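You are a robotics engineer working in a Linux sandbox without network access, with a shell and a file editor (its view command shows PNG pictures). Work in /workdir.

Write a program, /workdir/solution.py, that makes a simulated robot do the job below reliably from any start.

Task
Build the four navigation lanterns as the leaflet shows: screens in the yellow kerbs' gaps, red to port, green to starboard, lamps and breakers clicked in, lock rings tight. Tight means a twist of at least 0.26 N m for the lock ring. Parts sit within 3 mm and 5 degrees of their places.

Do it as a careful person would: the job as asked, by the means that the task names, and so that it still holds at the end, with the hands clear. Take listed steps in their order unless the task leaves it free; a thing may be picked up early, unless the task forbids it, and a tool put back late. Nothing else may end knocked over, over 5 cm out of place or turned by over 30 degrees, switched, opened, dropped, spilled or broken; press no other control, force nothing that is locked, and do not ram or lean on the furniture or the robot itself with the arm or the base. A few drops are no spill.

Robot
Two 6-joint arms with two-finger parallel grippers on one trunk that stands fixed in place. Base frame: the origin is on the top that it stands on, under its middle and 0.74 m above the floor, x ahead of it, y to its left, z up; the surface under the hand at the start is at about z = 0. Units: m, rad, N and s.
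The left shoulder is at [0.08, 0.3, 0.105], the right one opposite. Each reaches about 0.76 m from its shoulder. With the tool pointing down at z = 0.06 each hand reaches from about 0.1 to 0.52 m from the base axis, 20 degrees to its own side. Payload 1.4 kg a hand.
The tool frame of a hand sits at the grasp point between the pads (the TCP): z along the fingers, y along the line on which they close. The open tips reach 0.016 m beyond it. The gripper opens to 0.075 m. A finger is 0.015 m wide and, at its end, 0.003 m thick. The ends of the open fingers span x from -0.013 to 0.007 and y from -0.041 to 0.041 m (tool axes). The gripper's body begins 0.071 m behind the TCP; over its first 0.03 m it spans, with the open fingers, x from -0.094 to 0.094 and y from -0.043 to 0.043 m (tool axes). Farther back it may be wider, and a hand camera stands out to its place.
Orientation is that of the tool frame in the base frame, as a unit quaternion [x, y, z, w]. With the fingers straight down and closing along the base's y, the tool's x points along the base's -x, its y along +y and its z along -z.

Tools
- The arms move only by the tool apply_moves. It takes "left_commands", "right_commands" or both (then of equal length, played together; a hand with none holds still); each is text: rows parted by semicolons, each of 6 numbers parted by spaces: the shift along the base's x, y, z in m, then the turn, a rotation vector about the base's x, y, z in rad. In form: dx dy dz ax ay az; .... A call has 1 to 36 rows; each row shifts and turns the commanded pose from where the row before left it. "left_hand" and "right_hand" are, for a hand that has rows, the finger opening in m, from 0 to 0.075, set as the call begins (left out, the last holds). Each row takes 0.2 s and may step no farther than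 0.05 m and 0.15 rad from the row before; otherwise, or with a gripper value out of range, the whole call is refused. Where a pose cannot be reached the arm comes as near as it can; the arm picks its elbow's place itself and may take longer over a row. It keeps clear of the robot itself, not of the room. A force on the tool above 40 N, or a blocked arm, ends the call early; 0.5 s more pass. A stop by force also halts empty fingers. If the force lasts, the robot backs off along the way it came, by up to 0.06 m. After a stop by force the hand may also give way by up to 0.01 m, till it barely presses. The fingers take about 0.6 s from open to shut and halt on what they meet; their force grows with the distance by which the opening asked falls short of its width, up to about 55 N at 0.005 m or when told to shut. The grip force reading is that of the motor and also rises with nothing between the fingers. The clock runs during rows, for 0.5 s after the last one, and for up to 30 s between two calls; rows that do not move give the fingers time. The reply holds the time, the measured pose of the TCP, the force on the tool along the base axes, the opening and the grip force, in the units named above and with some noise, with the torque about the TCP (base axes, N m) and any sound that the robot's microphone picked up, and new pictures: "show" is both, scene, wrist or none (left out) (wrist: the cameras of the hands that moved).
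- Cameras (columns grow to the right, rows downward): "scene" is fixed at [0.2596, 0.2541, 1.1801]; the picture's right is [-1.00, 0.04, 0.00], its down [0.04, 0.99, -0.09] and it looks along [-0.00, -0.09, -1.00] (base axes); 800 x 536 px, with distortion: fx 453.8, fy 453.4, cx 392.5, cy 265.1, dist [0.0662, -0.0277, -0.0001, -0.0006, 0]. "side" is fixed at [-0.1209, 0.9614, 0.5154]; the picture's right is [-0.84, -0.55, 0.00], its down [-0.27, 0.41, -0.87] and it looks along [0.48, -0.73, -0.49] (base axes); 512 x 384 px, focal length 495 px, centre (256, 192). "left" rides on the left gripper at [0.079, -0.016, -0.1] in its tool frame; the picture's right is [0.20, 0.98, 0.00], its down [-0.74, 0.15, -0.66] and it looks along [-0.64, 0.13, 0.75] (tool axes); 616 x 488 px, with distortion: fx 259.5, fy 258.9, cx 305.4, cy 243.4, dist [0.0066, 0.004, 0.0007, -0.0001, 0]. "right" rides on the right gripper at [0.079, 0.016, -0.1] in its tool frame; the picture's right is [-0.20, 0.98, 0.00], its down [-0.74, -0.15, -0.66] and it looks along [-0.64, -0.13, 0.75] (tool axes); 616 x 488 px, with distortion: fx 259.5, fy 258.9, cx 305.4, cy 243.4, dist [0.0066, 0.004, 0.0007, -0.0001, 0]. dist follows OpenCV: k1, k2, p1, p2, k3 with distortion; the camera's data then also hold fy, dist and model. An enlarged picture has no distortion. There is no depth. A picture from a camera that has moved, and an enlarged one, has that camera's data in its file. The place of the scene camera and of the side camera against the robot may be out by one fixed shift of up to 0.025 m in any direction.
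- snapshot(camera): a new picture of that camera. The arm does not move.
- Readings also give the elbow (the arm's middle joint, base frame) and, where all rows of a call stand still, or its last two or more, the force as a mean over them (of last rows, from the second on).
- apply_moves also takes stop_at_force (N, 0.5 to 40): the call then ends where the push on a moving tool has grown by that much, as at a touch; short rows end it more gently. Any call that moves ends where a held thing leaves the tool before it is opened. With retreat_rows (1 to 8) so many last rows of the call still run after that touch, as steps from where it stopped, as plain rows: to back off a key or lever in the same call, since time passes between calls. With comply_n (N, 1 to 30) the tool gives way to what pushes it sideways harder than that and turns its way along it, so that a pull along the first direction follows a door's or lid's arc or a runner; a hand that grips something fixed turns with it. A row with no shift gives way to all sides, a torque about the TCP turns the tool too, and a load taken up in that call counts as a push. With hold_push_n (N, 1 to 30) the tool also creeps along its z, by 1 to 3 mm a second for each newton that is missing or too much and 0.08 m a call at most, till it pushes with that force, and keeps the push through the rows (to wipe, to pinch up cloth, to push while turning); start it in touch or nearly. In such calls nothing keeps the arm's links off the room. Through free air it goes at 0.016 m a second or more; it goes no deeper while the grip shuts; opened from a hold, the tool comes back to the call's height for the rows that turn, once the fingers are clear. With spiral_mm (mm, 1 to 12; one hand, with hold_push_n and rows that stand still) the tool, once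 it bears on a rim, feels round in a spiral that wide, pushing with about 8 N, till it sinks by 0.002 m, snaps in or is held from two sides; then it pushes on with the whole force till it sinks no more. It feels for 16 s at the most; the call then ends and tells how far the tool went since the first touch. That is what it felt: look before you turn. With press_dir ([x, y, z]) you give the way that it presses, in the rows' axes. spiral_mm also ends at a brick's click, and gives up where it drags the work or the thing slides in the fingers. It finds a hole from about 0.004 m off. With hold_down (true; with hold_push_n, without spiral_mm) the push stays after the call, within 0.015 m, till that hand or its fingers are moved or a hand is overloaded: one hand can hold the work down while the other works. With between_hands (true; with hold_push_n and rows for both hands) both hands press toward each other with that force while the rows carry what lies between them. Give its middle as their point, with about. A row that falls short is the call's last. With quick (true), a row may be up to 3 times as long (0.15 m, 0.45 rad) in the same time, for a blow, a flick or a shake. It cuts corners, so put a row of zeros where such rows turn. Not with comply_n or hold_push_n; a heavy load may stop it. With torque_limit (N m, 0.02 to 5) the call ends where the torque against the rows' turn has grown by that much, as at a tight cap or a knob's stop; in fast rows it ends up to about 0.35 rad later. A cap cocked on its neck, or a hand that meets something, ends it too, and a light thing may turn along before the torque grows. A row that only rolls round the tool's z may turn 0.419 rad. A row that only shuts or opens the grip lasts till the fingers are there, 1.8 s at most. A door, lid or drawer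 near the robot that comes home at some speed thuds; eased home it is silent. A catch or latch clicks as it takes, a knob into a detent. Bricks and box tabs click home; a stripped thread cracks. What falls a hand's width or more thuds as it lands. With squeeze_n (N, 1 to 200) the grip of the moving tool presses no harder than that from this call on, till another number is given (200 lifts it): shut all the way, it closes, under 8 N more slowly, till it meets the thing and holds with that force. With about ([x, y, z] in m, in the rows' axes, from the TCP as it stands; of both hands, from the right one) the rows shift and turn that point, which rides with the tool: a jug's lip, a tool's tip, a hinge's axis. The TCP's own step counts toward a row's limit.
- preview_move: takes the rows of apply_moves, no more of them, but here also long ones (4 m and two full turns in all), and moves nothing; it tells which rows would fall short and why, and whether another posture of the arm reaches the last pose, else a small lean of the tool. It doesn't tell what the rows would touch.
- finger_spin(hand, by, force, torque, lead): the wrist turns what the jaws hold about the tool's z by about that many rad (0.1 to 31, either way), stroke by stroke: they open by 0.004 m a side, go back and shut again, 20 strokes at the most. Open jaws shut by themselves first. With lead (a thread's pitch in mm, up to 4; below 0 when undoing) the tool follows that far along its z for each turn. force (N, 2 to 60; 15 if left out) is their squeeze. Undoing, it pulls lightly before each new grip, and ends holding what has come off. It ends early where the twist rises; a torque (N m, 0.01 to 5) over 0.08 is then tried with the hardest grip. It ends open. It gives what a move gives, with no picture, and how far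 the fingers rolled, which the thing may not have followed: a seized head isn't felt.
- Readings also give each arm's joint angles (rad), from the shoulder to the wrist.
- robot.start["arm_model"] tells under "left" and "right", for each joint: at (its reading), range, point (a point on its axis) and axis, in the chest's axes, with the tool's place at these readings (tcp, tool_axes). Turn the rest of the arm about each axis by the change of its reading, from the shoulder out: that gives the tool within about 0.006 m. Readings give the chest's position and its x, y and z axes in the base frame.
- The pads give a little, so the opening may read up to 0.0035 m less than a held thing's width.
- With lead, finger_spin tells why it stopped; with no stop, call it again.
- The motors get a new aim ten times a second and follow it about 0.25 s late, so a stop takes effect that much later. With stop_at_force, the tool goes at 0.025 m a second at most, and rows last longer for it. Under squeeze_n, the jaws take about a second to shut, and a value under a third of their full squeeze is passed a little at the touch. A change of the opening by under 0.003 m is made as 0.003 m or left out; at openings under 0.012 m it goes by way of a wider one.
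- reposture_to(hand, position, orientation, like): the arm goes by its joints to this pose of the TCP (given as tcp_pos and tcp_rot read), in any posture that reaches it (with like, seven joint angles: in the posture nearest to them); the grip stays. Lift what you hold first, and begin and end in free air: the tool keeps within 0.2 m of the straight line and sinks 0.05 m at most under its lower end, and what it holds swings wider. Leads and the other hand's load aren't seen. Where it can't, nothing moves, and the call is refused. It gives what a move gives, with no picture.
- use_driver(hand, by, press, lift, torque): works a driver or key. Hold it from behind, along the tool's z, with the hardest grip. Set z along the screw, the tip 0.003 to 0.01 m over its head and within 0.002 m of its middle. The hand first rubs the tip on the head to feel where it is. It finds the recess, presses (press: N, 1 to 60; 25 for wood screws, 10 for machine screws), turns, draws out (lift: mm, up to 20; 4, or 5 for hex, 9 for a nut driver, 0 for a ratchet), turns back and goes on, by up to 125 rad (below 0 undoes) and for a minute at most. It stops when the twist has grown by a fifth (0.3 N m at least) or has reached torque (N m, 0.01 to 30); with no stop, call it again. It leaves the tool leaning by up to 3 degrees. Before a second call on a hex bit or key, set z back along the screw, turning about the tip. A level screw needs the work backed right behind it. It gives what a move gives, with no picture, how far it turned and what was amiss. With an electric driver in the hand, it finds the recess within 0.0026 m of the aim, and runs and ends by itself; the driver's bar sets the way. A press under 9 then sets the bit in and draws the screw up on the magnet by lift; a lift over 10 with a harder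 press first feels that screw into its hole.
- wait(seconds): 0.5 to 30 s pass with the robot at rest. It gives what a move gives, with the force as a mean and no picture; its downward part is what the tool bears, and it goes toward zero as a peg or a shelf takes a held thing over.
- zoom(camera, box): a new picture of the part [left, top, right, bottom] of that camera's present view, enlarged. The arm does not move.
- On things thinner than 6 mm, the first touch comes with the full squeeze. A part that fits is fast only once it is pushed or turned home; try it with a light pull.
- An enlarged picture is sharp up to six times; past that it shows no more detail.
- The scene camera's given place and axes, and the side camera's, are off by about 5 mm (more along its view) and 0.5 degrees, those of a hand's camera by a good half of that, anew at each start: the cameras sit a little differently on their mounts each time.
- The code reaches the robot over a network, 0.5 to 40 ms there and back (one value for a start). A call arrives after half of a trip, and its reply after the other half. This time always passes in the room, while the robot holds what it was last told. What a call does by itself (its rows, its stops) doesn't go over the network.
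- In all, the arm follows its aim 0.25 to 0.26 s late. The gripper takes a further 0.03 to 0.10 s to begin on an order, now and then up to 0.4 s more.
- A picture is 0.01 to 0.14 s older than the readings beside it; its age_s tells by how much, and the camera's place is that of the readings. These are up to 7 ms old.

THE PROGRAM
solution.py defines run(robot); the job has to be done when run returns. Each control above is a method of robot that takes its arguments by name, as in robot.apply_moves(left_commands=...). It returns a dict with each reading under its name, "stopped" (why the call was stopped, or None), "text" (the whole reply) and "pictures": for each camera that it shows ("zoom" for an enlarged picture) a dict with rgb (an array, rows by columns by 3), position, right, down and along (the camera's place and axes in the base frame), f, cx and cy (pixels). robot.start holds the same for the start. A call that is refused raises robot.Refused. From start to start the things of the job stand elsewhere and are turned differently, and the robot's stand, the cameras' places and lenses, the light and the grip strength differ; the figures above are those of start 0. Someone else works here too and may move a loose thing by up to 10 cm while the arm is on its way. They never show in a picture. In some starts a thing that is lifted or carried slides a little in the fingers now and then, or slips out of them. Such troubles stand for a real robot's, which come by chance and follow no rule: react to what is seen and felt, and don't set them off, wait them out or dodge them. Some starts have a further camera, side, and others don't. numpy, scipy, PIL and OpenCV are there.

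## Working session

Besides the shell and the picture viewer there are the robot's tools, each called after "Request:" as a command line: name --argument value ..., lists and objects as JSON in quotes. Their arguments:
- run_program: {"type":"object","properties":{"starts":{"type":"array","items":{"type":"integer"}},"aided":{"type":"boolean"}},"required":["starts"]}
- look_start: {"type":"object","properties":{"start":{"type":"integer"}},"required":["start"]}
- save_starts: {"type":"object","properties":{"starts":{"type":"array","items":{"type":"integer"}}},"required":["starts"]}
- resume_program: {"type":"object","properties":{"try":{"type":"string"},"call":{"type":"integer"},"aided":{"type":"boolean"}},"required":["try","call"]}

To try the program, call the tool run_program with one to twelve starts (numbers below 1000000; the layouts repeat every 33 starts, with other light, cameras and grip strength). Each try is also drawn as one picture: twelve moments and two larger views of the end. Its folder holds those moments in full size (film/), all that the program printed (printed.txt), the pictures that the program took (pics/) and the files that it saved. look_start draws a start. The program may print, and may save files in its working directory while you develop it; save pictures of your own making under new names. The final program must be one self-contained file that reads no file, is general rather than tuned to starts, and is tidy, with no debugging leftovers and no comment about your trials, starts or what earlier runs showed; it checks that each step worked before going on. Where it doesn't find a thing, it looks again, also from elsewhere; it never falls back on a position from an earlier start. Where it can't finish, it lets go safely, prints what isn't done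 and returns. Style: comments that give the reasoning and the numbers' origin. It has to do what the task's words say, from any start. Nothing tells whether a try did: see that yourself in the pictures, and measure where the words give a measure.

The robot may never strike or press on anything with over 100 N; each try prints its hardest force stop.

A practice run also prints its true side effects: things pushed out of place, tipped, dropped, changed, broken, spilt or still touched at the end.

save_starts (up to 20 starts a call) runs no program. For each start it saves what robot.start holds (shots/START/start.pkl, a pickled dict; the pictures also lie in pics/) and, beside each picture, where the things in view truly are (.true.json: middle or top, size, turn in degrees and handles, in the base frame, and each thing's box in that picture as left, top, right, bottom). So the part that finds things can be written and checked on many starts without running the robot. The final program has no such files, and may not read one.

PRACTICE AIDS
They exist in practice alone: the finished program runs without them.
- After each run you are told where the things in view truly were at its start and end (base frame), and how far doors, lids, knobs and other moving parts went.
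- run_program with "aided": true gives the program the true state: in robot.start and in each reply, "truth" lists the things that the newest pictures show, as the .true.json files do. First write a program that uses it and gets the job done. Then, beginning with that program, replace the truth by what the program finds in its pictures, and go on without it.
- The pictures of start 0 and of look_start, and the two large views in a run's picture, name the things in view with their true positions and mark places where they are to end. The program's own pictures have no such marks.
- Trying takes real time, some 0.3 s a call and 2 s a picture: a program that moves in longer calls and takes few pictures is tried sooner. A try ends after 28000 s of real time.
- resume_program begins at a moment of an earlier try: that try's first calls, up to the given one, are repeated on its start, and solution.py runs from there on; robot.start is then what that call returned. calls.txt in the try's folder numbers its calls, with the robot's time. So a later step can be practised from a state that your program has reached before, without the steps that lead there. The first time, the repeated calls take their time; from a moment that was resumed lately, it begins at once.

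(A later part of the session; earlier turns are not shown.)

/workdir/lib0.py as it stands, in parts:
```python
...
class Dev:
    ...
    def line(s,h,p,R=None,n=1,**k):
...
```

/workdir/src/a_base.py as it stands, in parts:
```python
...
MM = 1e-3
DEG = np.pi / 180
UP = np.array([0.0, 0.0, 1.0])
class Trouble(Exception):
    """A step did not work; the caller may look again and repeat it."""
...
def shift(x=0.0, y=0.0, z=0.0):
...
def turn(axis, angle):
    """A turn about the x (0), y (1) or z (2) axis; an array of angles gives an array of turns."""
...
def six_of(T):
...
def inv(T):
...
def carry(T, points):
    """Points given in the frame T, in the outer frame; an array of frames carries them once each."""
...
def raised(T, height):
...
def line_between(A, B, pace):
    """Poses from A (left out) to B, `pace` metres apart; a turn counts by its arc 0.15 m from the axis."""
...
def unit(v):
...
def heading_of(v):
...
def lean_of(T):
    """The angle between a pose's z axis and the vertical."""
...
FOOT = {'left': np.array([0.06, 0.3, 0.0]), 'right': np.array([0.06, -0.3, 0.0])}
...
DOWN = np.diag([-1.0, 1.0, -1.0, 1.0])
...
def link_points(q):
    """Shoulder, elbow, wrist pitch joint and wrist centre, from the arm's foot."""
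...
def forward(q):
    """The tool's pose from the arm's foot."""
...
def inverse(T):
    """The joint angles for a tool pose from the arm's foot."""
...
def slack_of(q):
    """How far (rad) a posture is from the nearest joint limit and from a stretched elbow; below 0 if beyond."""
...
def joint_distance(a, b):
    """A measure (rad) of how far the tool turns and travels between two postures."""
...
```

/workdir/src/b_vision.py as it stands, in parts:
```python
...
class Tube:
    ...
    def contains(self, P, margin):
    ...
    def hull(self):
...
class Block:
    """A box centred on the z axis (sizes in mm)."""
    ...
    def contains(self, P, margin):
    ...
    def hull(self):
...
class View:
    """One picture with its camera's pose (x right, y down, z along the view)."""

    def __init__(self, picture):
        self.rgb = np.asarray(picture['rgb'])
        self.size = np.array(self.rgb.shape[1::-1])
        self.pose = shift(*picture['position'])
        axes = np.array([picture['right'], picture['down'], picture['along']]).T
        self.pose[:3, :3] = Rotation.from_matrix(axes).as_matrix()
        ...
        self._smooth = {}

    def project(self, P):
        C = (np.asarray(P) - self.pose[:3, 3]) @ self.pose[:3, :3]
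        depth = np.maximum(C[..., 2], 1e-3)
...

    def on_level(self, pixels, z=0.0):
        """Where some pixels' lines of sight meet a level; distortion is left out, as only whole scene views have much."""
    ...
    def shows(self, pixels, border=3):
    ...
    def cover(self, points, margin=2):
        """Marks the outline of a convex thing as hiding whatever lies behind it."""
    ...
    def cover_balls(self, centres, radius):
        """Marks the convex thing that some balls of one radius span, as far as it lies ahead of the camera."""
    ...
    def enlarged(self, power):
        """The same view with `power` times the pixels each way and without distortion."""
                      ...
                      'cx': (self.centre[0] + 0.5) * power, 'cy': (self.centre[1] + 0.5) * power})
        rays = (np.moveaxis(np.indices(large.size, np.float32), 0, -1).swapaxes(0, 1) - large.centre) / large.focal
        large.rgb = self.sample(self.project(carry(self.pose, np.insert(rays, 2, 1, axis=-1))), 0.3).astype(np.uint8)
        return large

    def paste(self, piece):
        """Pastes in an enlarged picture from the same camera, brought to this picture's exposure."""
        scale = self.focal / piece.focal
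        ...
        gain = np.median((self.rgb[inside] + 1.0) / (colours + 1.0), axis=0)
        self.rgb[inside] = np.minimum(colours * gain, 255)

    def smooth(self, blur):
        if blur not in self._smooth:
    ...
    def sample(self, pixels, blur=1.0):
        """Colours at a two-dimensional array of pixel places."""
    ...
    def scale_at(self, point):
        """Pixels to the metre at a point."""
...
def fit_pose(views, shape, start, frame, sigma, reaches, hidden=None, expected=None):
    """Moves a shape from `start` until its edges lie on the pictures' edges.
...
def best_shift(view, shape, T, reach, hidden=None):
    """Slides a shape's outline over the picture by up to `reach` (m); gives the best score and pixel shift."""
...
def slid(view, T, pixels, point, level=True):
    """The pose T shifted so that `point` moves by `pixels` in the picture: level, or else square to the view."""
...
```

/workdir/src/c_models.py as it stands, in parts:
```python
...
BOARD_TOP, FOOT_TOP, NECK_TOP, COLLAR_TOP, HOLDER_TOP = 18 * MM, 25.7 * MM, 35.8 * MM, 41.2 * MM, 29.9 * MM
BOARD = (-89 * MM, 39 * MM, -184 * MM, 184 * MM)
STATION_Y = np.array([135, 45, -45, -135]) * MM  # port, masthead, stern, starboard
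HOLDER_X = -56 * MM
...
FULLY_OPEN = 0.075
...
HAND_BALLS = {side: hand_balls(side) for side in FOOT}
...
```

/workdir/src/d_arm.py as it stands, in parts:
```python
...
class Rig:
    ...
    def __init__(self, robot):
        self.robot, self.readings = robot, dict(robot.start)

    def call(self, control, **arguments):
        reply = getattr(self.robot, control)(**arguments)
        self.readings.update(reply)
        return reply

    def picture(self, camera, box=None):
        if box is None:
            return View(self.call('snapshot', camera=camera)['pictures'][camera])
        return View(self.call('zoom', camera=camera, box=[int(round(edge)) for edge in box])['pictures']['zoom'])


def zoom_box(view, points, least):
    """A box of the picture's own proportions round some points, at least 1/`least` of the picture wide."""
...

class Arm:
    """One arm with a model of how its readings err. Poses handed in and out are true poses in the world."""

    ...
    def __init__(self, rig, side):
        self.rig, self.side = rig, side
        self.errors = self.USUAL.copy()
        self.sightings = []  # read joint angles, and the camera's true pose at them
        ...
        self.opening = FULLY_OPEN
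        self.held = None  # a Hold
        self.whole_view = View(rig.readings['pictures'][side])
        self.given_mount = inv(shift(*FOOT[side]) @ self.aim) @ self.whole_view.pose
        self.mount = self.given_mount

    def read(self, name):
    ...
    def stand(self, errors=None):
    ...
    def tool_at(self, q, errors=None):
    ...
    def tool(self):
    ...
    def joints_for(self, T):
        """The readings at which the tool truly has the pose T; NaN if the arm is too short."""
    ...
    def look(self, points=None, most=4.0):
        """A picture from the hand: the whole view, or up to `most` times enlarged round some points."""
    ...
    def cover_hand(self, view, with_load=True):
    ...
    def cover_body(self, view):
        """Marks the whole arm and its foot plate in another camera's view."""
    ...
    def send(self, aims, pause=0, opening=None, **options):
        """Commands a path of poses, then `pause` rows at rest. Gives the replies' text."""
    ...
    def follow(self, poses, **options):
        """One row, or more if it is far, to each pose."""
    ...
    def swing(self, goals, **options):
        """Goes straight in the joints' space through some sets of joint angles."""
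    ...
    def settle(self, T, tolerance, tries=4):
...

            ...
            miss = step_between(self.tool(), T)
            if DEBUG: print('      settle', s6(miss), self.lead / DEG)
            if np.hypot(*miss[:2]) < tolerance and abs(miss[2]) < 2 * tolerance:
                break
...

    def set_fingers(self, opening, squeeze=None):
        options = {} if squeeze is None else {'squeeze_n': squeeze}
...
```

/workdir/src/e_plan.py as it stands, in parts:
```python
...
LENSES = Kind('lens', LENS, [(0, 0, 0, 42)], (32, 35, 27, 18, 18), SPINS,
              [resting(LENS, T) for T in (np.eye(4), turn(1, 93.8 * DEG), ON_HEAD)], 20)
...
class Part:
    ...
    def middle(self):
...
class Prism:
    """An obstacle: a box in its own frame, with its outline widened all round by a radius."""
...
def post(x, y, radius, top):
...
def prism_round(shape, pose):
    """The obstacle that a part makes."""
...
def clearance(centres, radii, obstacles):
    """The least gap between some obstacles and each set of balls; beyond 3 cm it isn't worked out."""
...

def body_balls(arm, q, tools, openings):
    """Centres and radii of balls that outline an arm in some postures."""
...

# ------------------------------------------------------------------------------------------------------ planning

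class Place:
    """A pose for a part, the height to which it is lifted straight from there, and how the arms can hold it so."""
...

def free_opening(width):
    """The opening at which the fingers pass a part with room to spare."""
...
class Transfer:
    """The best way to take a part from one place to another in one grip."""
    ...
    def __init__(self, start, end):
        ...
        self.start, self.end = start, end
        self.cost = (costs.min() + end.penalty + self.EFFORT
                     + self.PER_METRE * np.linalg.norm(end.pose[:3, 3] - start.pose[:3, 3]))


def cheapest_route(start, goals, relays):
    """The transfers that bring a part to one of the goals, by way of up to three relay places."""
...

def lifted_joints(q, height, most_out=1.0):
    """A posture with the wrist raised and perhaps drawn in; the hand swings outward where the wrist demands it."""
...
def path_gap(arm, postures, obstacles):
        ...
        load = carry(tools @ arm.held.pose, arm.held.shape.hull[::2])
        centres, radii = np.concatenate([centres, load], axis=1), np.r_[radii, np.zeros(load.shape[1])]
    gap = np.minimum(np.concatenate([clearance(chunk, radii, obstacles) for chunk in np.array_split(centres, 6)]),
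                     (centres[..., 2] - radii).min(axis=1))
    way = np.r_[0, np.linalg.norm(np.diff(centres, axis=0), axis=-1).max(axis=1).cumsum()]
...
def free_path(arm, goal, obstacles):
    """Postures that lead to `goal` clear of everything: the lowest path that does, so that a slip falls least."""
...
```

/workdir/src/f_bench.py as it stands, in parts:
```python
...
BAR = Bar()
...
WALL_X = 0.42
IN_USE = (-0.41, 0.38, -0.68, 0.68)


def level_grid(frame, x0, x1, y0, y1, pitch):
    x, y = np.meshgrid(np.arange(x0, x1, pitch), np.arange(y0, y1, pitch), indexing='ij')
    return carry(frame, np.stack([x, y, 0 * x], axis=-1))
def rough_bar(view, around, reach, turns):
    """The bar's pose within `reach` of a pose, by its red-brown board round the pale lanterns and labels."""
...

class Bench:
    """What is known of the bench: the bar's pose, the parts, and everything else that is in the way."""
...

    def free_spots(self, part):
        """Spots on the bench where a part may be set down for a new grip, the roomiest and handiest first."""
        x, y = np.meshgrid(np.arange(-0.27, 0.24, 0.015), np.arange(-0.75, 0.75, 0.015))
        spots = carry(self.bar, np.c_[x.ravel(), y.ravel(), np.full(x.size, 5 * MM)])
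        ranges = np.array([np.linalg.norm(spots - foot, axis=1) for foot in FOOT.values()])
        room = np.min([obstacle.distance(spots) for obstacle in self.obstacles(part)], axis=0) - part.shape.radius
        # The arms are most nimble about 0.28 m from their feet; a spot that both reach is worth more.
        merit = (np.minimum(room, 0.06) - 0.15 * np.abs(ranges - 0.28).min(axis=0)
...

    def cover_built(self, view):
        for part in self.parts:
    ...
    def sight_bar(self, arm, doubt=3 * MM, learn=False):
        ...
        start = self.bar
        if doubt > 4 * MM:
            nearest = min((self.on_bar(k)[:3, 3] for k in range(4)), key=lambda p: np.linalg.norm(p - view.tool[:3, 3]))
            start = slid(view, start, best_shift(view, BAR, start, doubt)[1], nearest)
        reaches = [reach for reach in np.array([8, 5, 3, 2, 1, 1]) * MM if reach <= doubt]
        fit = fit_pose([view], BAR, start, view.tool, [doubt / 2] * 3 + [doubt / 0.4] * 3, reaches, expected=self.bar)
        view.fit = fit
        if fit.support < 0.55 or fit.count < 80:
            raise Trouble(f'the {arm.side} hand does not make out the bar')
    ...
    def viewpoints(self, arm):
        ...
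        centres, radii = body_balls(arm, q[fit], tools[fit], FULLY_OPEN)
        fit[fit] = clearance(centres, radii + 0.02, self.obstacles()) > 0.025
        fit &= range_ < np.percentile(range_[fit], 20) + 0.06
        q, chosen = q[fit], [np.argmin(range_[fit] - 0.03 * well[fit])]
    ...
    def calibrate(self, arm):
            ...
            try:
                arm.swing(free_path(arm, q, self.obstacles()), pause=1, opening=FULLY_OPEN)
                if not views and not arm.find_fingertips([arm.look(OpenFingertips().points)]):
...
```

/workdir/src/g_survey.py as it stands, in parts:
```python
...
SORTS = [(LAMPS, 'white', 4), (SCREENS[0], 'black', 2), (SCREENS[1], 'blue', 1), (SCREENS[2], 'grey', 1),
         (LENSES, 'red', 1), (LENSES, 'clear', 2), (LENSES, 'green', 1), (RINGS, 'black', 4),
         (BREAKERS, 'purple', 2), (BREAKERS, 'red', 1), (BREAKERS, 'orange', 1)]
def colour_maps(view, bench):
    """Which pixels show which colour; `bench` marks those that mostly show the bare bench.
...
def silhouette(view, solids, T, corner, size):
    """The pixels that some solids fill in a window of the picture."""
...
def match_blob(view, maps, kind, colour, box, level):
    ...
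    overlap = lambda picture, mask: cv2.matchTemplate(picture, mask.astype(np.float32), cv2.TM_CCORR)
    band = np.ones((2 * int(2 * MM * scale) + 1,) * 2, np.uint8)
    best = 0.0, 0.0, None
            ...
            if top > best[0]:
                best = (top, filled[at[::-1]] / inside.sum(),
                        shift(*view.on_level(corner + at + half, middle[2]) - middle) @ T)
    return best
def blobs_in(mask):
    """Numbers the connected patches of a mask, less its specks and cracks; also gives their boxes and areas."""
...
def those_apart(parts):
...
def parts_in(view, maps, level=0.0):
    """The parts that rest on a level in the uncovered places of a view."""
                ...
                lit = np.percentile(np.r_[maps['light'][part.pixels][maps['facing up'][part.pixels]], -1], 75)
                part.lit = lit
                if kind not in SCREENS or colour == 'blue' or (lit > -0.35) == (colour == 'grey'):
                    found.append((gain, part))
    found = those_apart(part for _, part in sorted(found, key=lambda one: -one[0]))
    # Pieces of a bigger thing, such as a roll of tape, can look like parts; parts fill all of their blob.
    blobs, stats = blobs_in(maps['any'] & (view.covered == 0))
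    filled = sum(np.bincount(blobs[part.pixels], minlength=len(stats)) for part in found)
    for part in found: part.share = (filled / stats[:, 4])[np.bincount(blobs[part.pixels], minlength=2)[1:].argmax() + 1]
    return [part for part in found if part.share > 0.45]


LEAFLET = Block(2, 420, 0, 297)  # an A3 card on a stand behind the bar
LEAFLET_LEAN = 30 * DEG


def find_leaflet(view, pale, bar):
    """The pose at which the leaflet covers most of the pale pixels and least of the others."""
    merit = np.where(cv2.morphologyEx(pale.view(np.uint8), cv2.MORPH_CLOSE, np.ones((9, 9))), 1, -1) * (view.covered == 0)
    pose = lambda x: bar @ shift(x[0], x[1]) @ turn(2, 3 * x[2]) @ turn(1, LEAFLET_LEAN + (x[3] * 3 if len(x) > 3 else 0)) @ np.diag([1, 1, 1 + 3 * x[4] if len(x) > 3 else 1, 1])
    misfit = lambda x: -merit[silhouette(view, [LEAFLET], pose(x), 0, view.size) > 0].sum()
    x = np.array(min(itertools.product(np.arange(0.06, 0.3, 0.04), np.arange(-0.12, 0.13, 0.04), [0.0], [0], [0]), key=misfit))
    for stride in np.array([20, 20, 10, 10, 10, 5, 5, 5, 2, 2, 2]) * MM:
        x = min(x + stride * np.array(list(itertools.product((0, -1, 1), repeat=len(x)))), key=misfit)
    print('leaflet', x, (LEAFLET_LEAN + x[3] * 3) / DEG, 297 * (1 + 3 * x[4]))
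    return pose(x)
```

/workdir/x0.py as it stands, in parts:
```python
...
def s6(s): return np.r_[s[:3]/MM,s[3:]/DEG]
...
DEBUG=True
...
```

```bash
cd /workdir && cp -r src /tmp/src_bak1 && python - <<'EOF'
import re
def sub(path, old, new):
    s=open(path).read(); assert s.count(old)==1,(path,old,s.count(old)); open(path,'w').write(s.replace(old,new))
def between(path, a, b, new):
    s=open(path).read(); i=s.index(a); j=s.index(b,i) if b else len(s); open(path,'w').write(s[:i]+new+s[j:])

# ---- arm
sub('src/d_arm.py','''        self.robot, self.readings = robot, dict(robot.start)
''','''        self.robot, self.readings = robot, dict(robot.start)
        self.snaps = 0  # how many the microphone has heard
''')
sub('src/d_arm.py','''        self.readings.update(reply)
''','''        self.readings.update(reply)
        self.snaps += sum(line.count('snap') for line in reply['text'].splitlines() if line.startswith('heard'))
        if DEBUG: heard(reply)
''')
sub('src/d_arm.py','''        self.held = None  # a Hold
''','''        self.held = None  # a Hold
        self.parked = np.r_[1.75 * np.sign(FOOT[side][1]), FOLDED]
''')
sub('src/d_arm.py','''class Arm:
''','''FOLDED = np.array([-0.7, 2.3, 0.9, 0, 0])  # all joints but the first: the fingers 0.21 m out and 0.14 m up
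JOINT_STIFFNESS = np.array([80, 80, 80, 40, 40, 15])  # N m/rad, from the motors' torques against their lags


class Arm:
''')
sub('src/d_arm.py','''            if DEBUG: print('      settle', s6(miss), self.lead / DEG)
''','')
between('src/d_arm.py','    def set_fingers(',None,'''    def descend(self, T):
        """Goes straight down to T, stopping on the way to learn the joints' lag. Gives the height that is left."""
        near = raised(T, 12 * MM)
        self.follow(line_between(self.tool(), near, 0.01))
        if self.height_over(near) < 10 * MM:  # friction never holds the tool that far back; something else does
            self.lead = np.clip(self.lead + self.joints_for(near) - self.joints(), -1.5 * DEG, 1.5 * DEG)
            self.follow(line_between(near, T, 4 * MM), pause=1)
        return self.height_over(T)

    def lift(self, height):
        """Goes straight up, as far as the arm can; the joints' lag changes sides, which costs about 6 mm."""
        T = self.tool()
        self.follow([P for P in line_between(T, raised(T, height + 6 * MM), 0.01) if slack_of(self.joints_for(P)) > 0])

    def height_over(self, T):
        return self.tool()[2, 3] - T[2, 3]

    def press(self, T, forces):
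        """Presses straight down from T with one force after another (N): each joint is aimed off by its share."""
        q = self.joints_for(T)
        levers = np.array([(forward(q + 1e-5 * axis) - forward(q))[2, 3] / 1e-5 for axis in np.eye(6)])
        self.send([forward(q + self.lead - force * levers / JOINT_STIFFNESS) for force in forces])

    def set_fingers(self, opening, squeeze=None):
        options = {} if squeeze is None else {'squeeze_n': squeeze}
        self.send([], pause=3, opening=opening, **options)
        return self.read('gripper_width')
''')

# ---- planning
between('src/e_plan.py','def body_balls(','# ------------------------------------------------------------------------------------------------------ planning','''def rod(a, b, radius):
    """The obstacle that a link between two points makes."""
    along = unit(b - a)
    pose = shift(*a) @ turn(2, heading_of(along)) @ turn(1, np.arccos(along[2]))
    return Prism(pose, 0, 0, radius, -radius, np.linalg.norm(b - a) + radius)


def body_balls(arm, q, tools, openings):
    """Centres and radii of balls that outline an arm in some postures; the last eight are its two long links."""
    hand = HAND_BALLS[arm.side]
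    centres = carry(tools, hand[:, :3]) + (tools[:, None, :3, 1] * hand[:, 4:] * np.reshape(openings, (-1, 1, 1)))
    joints = carry(arm.stand(), link_points(q))
    links = [joints[:, k] + share * (joints[:, k + 1] - joints[:, k]) for k in (0, 1) for share in (0.25, 0.5, 0.75, 1)]
    return np.concatenate([centres, np.stack(links, axis=1)], axis=1), np.r_[hand[:, 3], [0.045] * len(links)]


def body_gap(arm, centres, radii, obstacles):
    """The gap between such balls and the obstacles, the parked other arm and, for the hand, the arm's own shoulder."""
    other = arm.other
    joints = [other.stand()[:3, 3], *carry(other.stand(), link_points(other.parked)), other.tool_at(other.parked)[:3, 3]]
    gap = clearance(centres, radii, obstacles + [rod(a, b, 0.045) for a, b in zip(joints, joints[1:])])
    return np.minimum(gap, clearance(centres[:, :-8], radii[:-8], [post(*arm.stand()[:2, 3], 0.045, 0.14)]))


''')
between('src/e_plan.py','class Place:','def free_opening','''def grip_costs(arm, tools, openings, rise, obstacles, on_bar):
    """How awkward some tool poses are for an arm that has to rise straight from them; inf where it can't."""
    lean, cost = np.pi - lean_of(tools), np.full(tools.shape[:-2], np.inf)
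    fit = (lean < (40 if on_bar else 58) * DEG) & (np.abs(tools[..., 2, 1]) < np.sin(16 * DEG))
    q = arm.joints_for(tools[fit])
    slack = np.minimum(slack_of(q), slack_of(arm.joints_for(raised(tools[fit], rise))))
    reached = slack > 1.5 * DEG
    fit[fit] = reached
    centres, radii = body_balls(arm, q[reached], tools[fit], np.broadcast_to(openings, fit.shape)[fit])
    above = centres[..., 2] - radii
    tips, rest = above[:, :16].min(axis=1), above[:, 16:].min(axis=1)  # only the fingers' ends may skim the bench
    gap = np.minimum(body_gap(arm, centres, radii, obstacles), np.minimum(rest, 3 * tips))
    # Each term is about 1 where it begins to matter: a 45 degree lean, a 5 mm gap, 3 degrees from a limit.
    cost[fit] = np.where(gap > 2.5 * MM, (4 if on_bar else 1) * (lean[fit] / (45 * DEG)) ** 2
                         + (5 * MM / np.maximum(gap, MM)) ** 2 + (3 * DEG / slack[reached]) ** 2
                         + 8 * np.abs(tools[fit][:, 2, 1]) + 0.1 * q[reached, 5] ** 2, np.inf)
    return cost


class Place:
    """A pose for a part, the height to which it is lifted straight from there, and how the arms can hold it so."""

    def __init__(self, pose, rise, on_bar=False):
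        self.pose, self.rise, self.on_bar = pose, rise, on_bar
        self.costs = self.tools = None  # for each arm and grip: the cost, and the best of the alike tool poses

    def rate(self, kind, arms, obstacles):
        tools = (self.pose @ kind.symmetries)[None] @ kind.grips[:, None]
        costs = np.array([grip_costs(arm, tools, free_opening(kind.widths)[:, None], self.rise, obstacles, self.on_bar)
                          for arm in arms])
        self.costs, self.tools = costs.min(axis=-1), tools[np.arange(len(tools)), costs.argmin(axis=-1)]
        return self


''')
sub('src/e_plan.py','''        self.cost = (costs.min() + end.penalty + self.EFFORT
                     + self.PER_METRE * np.linalg.norm(end.pose[:3, 3] - start.pose[:3, 3]))
''','''        self.cost = costs.min() + self.EFFORT + self.PER_METRE * np.linalg.norm(end.pose[:3, 3] - start.pose[:3, 3])
''')
sub('src/e_plan.py','''        centres, radii = np.concatenate([centres, load], axis=1), np.r_[radii, np.zeros(load.shape[1])]
    gap = np.minimum(np.concatenate([clearance(chunk, radii, obstacles) for chunk in np.array_split(centres, 6)]),
''','''        centres, radii = np.concatenate([load, centres], axis=1), np.r_[np.zeros(load.shape[1]), radii]
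    gap = np.minimum(np.concatenate([body_gap(arm, chunk, radii, obstacles) for chunk in np.array_split(centres, 6)]),
''')
between('src/e_plan.py','def cheapest_route','def lifted_joints','''def cost_of(route):
    return sum(transfer.cost for transfer in route)


def cheapest_route(start, goal, relays):
    """The transfers that bring a part to its goal, by way of up to three relay places."""
    best = {place: [Transfer(start, place)] for place in [goal] + relays}
    for _ in range(3):
        reached = [place for place in relays if np.isfinite(cost_of(best[place]))]
        if reached:
            so_far = np.array([cost_of(best[place]) + place.costs.ravel() for place in reached])
            spots = np.array([place.pose[:3, 3] for place in reached])
            for place in [goal] + relays:
                carrying = Transfer.PER_METRE * np.linalg.norm(spots - place.pose[:3, 3], axis=1)
                via = reached[((so_far + place.costs.ravel()).min(axis=1) + carrying).argmin()]
                best[place] = min(best[place], best[via] + [Transfer(via, place)], key=cost_of)
    return best[goal]


''')

# ---- bench
between('src/f_bench.py','class Bench:','    def free_spots','''class Clutter:
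    """An obstacle: the marked cells of the bench's grid, up to one height."""

    def __init__(self, bar, marked, top):
        self.inverse, self.top = inv(bar @ shift(IN_USE[0], IN_USE[2])), top
        self.away = np.minimum(cv2.distanceTransform((~marked).view(np.uint8), cv2.DIST_L2, 5) * CELL, 1)

    def distance(self, P):
        at = np.round(carry(self.inverse, P)[..., :2] / CELL).astype(int)
        i, j = np.moveaxis(np.clip(at, 0, np.array(self.away.shape) - 1), -1, 0)
        return np.hypot(self.away[i, j], np.maximum(P[..., 2] - self.top, 0))


class Bench:
    """What is known of the bench: the bar's pose, the parts, and everything else that is in the way."""

    def __init__(self):
        self.bar = None
        self.parts, self.fixtures, self.clutter = [], [], []
        self.unseen = None  # a Clutter of the cells that no picture has shown

    def on_bar(self, station, x=0.0, z=0.0):
        return self.bar @ shift(x, STATION_Y[station], z)

    def loose(self, kind=None, colour=None):
        return [part for part in self.parts if not part.built and kind in (None, part.kind)
                and colour in (None, part.colour)]

    def forget(self, part):
        self.parts = [other for other in self.parts if other is not part]

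    def obstacles(self, without=None):
        x0, x1, _, y1 = BOARD
        found = [Prism(self.bar @ shift((x0 + x1) / 2), (x1 - x0) / 2, y1, 0, -0.05, BOARD_TOP),
                 Prism(self.bar @ shift(TABS_X), TABS.x, TABS.y, 0, -0.05, TABS.top)]
        for station in range(4):
            found += [Prism(self.on_bar(station), 0, 0, radius * MM, 0, top)
                      for radius, top in ((30, FOOT_TOP), (24.5, NECK_TOP), (17, COLLAR_TOP))]
            found.append(Prism(self.on_bar(station, HOLDER_X), 9 * MM, 15 * MM, 0, 0, HOLDER_TOP))
        return found + self.fixtures + self.clutter + [prism_round(part.shape, part.pose) for part in self.parts
                                                       if part is not without]

    def hides(self, P, without=None):
        """Whether points lie in the bar or in a part that stands on it."""
        inside = BAR.contains(carry(inv(self.bar), P), -0.4 * MM)
        for part in self.parts:
            if part.built and part is not without:
                inside |= prism_round(part.shape, part.pose).distance(P) < -3 * MM * (part.kind is LENSES) \\
                    if part.kind is LENSES else part.shape.contains(carry(inv(part.pose), P), 0)
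        return inside

''')
sub('src/f_bench.py','''                inside |= prism_round(part.shape, part.pose).distance(P) < -3 * MM * (part.kind is LENSES) \\
                    if part.kind is LENSES else part.shape.contains(carry(inv(part.pose), P), 0)
''','''                inside |= part.shape.contains(carry(inv(part.pose), P), 0)
''')
sub('src/f_bench.py','''IN_USE = (-0.41, 0.38, -0.68, 0.68)
''','''IN_USE = (-0.41, 0.38, -0.68, 0.68)
CELL = 4 * MM  # of the grid that is laid over this part of it
TABS, TABS_X = Block(30, 410, 0, 3), -25 * MM  # the steel tabs at the board's ends
BOARD_CORNERS = np.array(list(itertools.product(BOARD[:2], BOARD[2:], (0, BOARD_TOP))))
''')
sub('src/f_bench.py','''        room = np.min([obstacle.distance(spots) for obstacle in self.obstacles(part)], axis=0) - part.shape.radius
''','''        room = np.min([obstacle.distance(spots) for obstacle in self.obstacles(part) + [self.unseen]], axis=0)
        room -= part.shape.radius
''')
sub('src/f_bench.py','np.arange(-0.75, 0.75, 0.015)','np.arange(-0.58, 0.58, 0.015)')
sub('src/f_bench.py','''        if doubt > 4 * MM:
            nearest = min((self.on_bar(k)[:3, 3] for k in range(4)), key=lambda p: np.linalg.norm(p - view.tool[:3, 3]))
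            start = slid(view, start, best_shift(view, BAR, start, doubt)[1], nearest)
''','''        if doubt > 15 * MM:
            start = rough_bar(view, start, 2 * doubt, np.arange(-6, 7, 2) * DEG)
        if doubt > 4 * MM:
            nearest = min((self.on_bar(k)[:3, 3] for k in range(4)), key=lambda p: np.linalg.norm(p - view.tool[:3, 3]))
            start = slid(view, start, best_shift(view, BAR, start, min(doubt, 15 * MM))[1], nearest)
''')
sub('src/f_bench.py','''        view.fit = fit
''','''        if DEBUG: note('sight', view, BAR, fit, self.bar, keep=fit.support < 0.7)
''')
sub('src/f_bench.py','''        fit[fit] = clearance(centres, radii + 0.02, self.obstacles()) > 0.025
''','''        fit[fit] = body_gap(arm, centres, radii + 0.02, self.obstacles()) > 0.025
''')

# ---- survey
between('src/g_survey.py','    found = those_apart(part for _',None,'''    found = those_apart(part for _, part in sorted(found, key=lambda one: -one[0]))
    # Pieces of a bigger thing, such as a roll of tape, can look like parts. Parts fill 0.8 of their blob or more.
    blobs, stats = blobs_in(maps['any'] & (view.covered == 0))
    filled = sum(np.bincount(blobs[part.pixels], minlength=len(stats)) for part in found)
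    for part in found:
        share = (filled / stats[:, 4])[np.bincount(blobs[part.pixels], minlength=2)[1:].argmax() + 1]
        part.score *= min(share / 0.8, 1) ** 2
    return [part for part in found if part.score > 0.42]


def has_gone(view, maps, part):
    """Whether a view shows the place of a part, but not its colour there."""
    inside = silhouette(view, part.shape.solids, part.pose, 0, view.size).view(bool)
    shown = inside & (view.covered == 0)
    return shown.sum() > max(0.4 * inside.sum(), 12) and maps[part.colour][shown].mean() < 0.3


# The leaflet is an A3 card that leans back on a stand behind the bar.
LEAFLET, LEAFLET_LEAN = Block(2, 420, 0, 310), 28 * DEG


def find_leaflet(view, pale, bar):
    """The pose at which the leaflet covers most of the pale pixels and least of the others."""
    pale = cv2.morphologyEx(pale.view(np.uint8), cv2.MORPH_CLOSE, np.ones((9, 9)))
    merit = np.where(pale, 1, -1) * (view.covered == 0)

    def pose(x):
        return bar @ shift(x[0], x[1]) @ turn(2, 3 * x[2]) @ turn(1, LEAFLET_LEAN)

    def covers(x):
        return merit[silhouette(view, [LEAFLET], pose(x), 0, view.size) > 0].sum()

    x = np.array(max(itertools.product(np.arange(0.06, 0.3, 0.04), np.arange(-0.12, 0.13, 0.04), [0]), key=covers))
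    for stride in np.array([20, 20, 10, 10, 10, 5, 5, 5, 2, 2, 2]) * MM:
        x = max(x + stride * np.array(list(itertools.product((0, -1, 1), repeat=3))), key=covers)
    return pose(x)


def widened(mask, by):
    """A mask of the bench's grid grown by a distance."""
    return cv2.distanceTransform((~mask).view(np.uint8), cv2.DIST_L2, 3) * CELL <= by


class Survey:
    """The overview: finds the bar, the leaflet, the parts and whatever else stands on the bench."""

    SURE = 0.62  # the score of a part that is in full view; those of half hidden ones and of other things are lower
    HOLDER_HEIGHT, OTHER_HEIGHT = 18 * MM, 55 * MM  # of the wooden holders; and more than any part's

    def __init__(self, rig, bench, arms):
        self.rig, self.bench, self.arms = rig, bench, arms
        self.correction = np.eye(4)
        self.leaflet = self.cells = self.seen = self.wooden = self.strange = None

    def picture(self, box=None):
        view = self.rig.picture('scene', box)
        view.pose = self.correction @ view.pose
        return view

    def find_bar(self):
        """Finds the bar and the leaflet. The bar's size in the picture tells how high over the bench the camera is."""
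        whole = self.picture()
        rough = rough_bar(whole, shift(0.35), 0.5, np.arange(-60, 61, 3) * DEG)
        fit = fit_pose([self.picture(zoom_box(whole, carry(rough, BOARD_CORNERS), 6))], BAR, rough, rough,
                       [5 * MM, 5 * MM, 25 * MM, 0.05 * DEG, 0.05 * DEG, 2 * DEG], np.array([8, 5, 3, 2, 1, 1]) * MM)
        if DEBUG: print('bar', s6(six_of(fit.pose)), round(fit.support, 2))
        if fit.support < 0.6:
            raise Trouble('the scene camera does not show the bar')
        self.correction = shift(z=-fit.pose[2, 3])
        self.bench.bar, whole.pose = self.correction @ fit.pose, self.correction @ whole.pose
        self.cover_known(whole)
        near_side = self.area_in(whole, (IN_USE[0], BOARD[1], *IN_USE[2:])) & (whole.covered == 0)
        self.leaflet = find_leaflet(whole, colour_maps(whole, near_side)['clear'], self.bench.bar)
        self.cells = level_grid(self.bench.bar, *IN_USE, CELL)
        self.seen, self.wooden, self.strange = np.zeros((3, *self.cells.shape[:2]), bool)
        self.note_fixtures()
        self.bench.clutter = [Clutter(self.bench.bar, ~self.seen, self.OTHER_HEIGHT)]

    def trunk(self):
        return shift(*np.mean([arm.stand()[:3, 3] for arm in self.arms], axis=0) - [FOOT['left'][0], 0, 0])

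    def note_fixtures(self):
        """The wall, the leaflet with its stand, the robot's mast and the arms' foot plates (sizes from pictures)."""
        x, y, _ = self.trunk()[:3, 3]
        self.bench.fixtures = [Prism(self.bench.bar @ shift(WALL_X + 0.5), 0.5, 1.5, 0, -1, 2),
                               Prism(self.leaflet @ shift(0.1), 0.104, LEAFLET.y + 5 * MM, 0, -0.01, LEAFLET.top + 0.01),
                               post(x, y, 0.055, 0.08), post(x, y, 0.025, 1),
                               *(Prism(arm.stand(), 0.036, 0.1, 0, -0.05, 0.02) for arm in self.arms)]

    def cover_known(self, view):
        """Covers the robot, the bar with all that is built on it, and the leaflet."""
        for arm in self.arms:
            if arm.side != view.camera:
                arm.cover_body(view)
        for points, radius in (([(0, 0, 0.02)], 0.07), ([(0, 0, 0), (-0.18, 0, 0.56)], 0.04), ([(-0.14, 0, 0.65)], 0.09)):
            view.cover_balls(carry(self.trunk(), points), radius)  # the mast's foot, the mast and the head on it
        view.cover_balls(carry(self.bench.bar, BOARD_CORNERS), 3 * MM)
        view.cover_balls(carry(self.bench.bar @ shift(TABS_X), TABS.hull()), 3 * MM)
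        for station in range(4):
            view.cover(carry(self.bench.on_bar(station), BAR.lantern.hull))
        self.bench.cover_built(view)
        if self.leaflet is not None:
            view.cover_balls(carry(self.leaflet, LEAFLET.hull()), 6 * MM)

    def area_in(self, view, limits):
        """The pixels that show a rectangle of the bench, given in the bar's frame."""
        pixels = np.stack(np.meshgrid(*(np.arange(1.5, length, 4) for length in view.size)), axis=-1)
        x, y, _ = np.moveaxis(carry(inv(self.bench.bar), view.on_level(pixels)), -1, 0)
        inside = (x > limits[0]) & (x < limits[1]) & (y > limits[2]) & (y < limits[3])
        return cv2.resize(inside.view(np.uint8), tuple(view.size), interpolation=cv2.INTER_NEAREST).view(bool)

    def open_bench(self, view):
        """Covers all but the open bench; gives the cells that the view then shows."""
        self.cover_known(view)
        view.covered[~self.area_in(view, IN_USE)] = 1
        return view.shows(view.project(self.cells))

    def sharp_scene(self, wanted):
        """The scene camera's view of some cells, pieced together from enlarged pictures at 1.2 pixels a mm."""
        whole = self.picture()
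        power = int(np.clip(np.ceil(1200 / whole.scale_at(self.bench.bar[:3, 3])), 2, 4))
        view, shown = whole.enlarged(power), self.open_bench(whole)
        wanted = widened(wanted & ~widened(~shown, 0.01), 0.04) & shown
        sharp = np.zeros(view.covered.shape, bool)
        for tile in np.unique((whole.project(self.cells[wanted]) / whole.size * power).astype(int), axis=0):
            size = whole.size / power * 1.04
            corner = np.clip((tile + 0.5) * whole.size / power - size / 2, 0, whole.size - size)
            sharp |= view.paste(self.picture(np.r_[corner, corner + size]))
        view.covered[~sharp] = 1
        return view

    def take_in(self, view):
        """Brings the parts and the clutter up to date with a view; gives the cells that it shows with room round."""
        shown, bench = self.open_bench(view), self.bench
        if shown.sum() < 100:
            return np.zeros_like(shown)
        maps = colour_maps(view, view.covered == 0)
        loose = parts_in(view, maps) + [part for part in bench.loose() if not has_gone(view, maps, part)]
        loose = those_apart(sorted(loose, key=lambda part: -part.score))
        bench.parts = [part for part in bench.parts if part.built]
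        for kind, colour, count in SORTS:
            count -= sum((part.kind, part.colour) == (kind, colour) for part in bench.parts)
            bench.parts += [part for part in loose if (part.kind, part.colour) == (kind, colour)][:count]
        if DEBUG: survey_note(self, view, maps)
        low = np.clip(view.project(self.cells + 0.012 * UP).round(), 0, view.size - 1).astype(int)[..., ::-1]
        low = tuple(np.moveaxis(low, -1, 0))
        in_view = shown & (view.covered[low] == 0)
        self.seen |= in_view
        self.wooden[in_view] = maps['wooden'][low][in_view]
        for part in bench.loose():
            view.cover_balls(carry(part.pose, part.shape.hull), 6 * MM)
        self.strange[in_view] = (maps['any'] & (view.covered == 0))[low][in_view]
        solid = lambda marked: cv2.morphologyEx(cv2.morphologyEx(marked.view(np.uint8), cv2.MORPH_CLOSE, np.ones((2, 2))),
                                                cv2.MORPH_OPEN, np.ones((3, 3))).view(bool)
        bench.clutter = [Clutter(bench.bar, solid(self.wooden), self.HOLDER_HEIGHT),
                         Clutter(bench.bar, solid(self.strange), self.OTHER_HEIGHT)]
        bench.unseen = Clutter(bench.bar, ~self.seen, self.OTHER_HEIGHT)
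        return ~widened(~shown, 0.035)

    def sure_parts(self):
        return sum(part.score > self.SURE or part.built for part in self.bench.parts)

    def search(self, count):
        """Looks over the bench, with the arms here and there and at last with their own cameras, for `count` parts."""
        wanted = np.ones_like(self.seen)
        for yaw in (1.75, 0.5, 2.4, -0.4, 1.1):
            for arm in self.arms:
                self.bench.try_swing(arm, np.r_[yaw * np.sign(arm.parked[0]), FOLDED])
            wanted &= ~self.take_in(self.sharp_scene(wanted))
            if self.sure_parts() >= count:
                return
        for arm in self.arms:
            self.bench.try_swing(arm.other, arm.other.parked)
            q = inverse(shift(0.19, 0, 0.13) @ DOWN)
            for q[0] in np.arange(-2.4, 2.5, 0.6):
                if self.sure_parts() < count and self.bench.try_swing(arm, q):
                    view = arm.look()
                    arm.cover_hand(view)
                    far = np.linalg.norm(view.on_level(view.pixels()) - view.pose[:3, 3], axis=-1) > 0.45
                    view.covered[far] = 1  # farther off than this, a breaker is under ten pixels wide
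                    self.take_in(view)

    def check(self):
        """Searches again if a part that should be in view is not: someone may have moved it."""
        view = self.picture()
        self.open_bench(view)
        maps = colour_maps(view, view.covered == 0)
        gone = [part for part in self.bench.loose() if has_gone(view, maps, part)]
        if DEBUG and gone: print('gone:', *[(str(p), p.middle()) for p in gone])
        if gone:
            self.search(self.sure_parts())
''')
sub('src/g_survey.py','''                part.lit = lit
''','')
sub('src/g_survey.py','''    band = np.ones(''','''    band = np.ones(''')
sub('src/g_survey.py','''                best = (top, filled[at[::-1]] / inside.sum(),
''','''                best = (top, filled[at[::-1]] / inside.sum() * (0.85 if rank else 1),
''')
sub('src/b_vision.py','''    def __init__(self, picture):
        self.rgb = np.asarray(picture['rgb'])
''','''    def __init__(self, picture, camera='scene'):
        self.camera, self.rgb = camera, np.asarray(picture['rgb'])
''')
sub('src/b_vision.py','''        rays = (np.moveaxis(np.indices(large.size, np.float32), 0, -1).swapaxes(0, 1) - large.centre) / large.focal
        large.rgb = self.sample(self.project(carry(self.pose, np.insert(rays, 2, 1, axis=-1))), 0.3).astype(np.uint8)
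        return large
''','''        rays = (self.pixels() - self.centre) / self.focal[0]
        source = self.project(carry(self.pose, np.insert(rays, 2, 1, axis=-1))).astype(np.float32)
        large.rgb = self.sample(cv2.resize(source, tuple(large.size)), 0.3).astype(np.uint8)
        return large
''')
sub('src/b_vision.py','''    def project(self, P):
''','''    def pixels(self):
        return np.stack(np.meshgrid(*map(np.arange, self.size)), axis=-1)

    def project(self, P):
''')
sub('src/b_vision.py','''brought to this picture's exposure."""''','''brought to this one's exposure; gives its place."""''')
sub('src/b_vision.py','''        self.rgb[inside] = np.minimum(colours * gain, 255)
''','''        self.rgb[inside] = np.minimum(colours * gain, 255)
        return inside
''')
sub('src/d_arm.py',"""['pictures'][camera])""","""['pictures'][camera], camera)""")
sub('src/d_arm.py',"""        return View(self.call('zoom', camera=camera, box=[int(round(edge)) for edge in box])['pictures']['zoom'])""","""        return View(self.call('zoom', camera=camera, box=[int(round(edge)) for edge in box])['pictures']['zoom'], camera)""")
sub('src/d_arm.py',"""        self.rig, self.side = rig, side
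""","""        self.rig, self.side, self.other = rig, side, None
""")
sub('src/f_bench.py','''    def cover_built(self, view):''','''    def swing(self, arm, q, **options):
        """Takes an arm to a posture by a free way."""
        arm.swing(free_path(arm, q, self.obstacles(arm.held and arm.held.part)), **options)

    def try_swing(self, arm, q):
        try:
            if joint_distance(arm.joints(), q) > 0.1:
                self.swing(arm, q, pause=1)
            return True
        except Trouble:
            return False

    def cover_built(self, view):''')
sub('src/f_bench.py','''arm.swing(free_path(arm, q, self.obstacles()), pause=1, opening=FULLY_OPEN)''','''self.swing(arm, q, pause=1, opening=FULLY_OPEN)''')
EOF
grep -n "rests" src/e_plan.py
```

```text
15:    def __init__(self, name, shape, pinches, heights, symmetries, rests, squeeze, stands=()):
17:        self.name, self.shape, self.symmetries, self.rests, self.squeeze = name, shape, symmetries, rests, squeeze
62:# A lens on its side rests on its flange and its top rim, 3.8 degrees from level.
```

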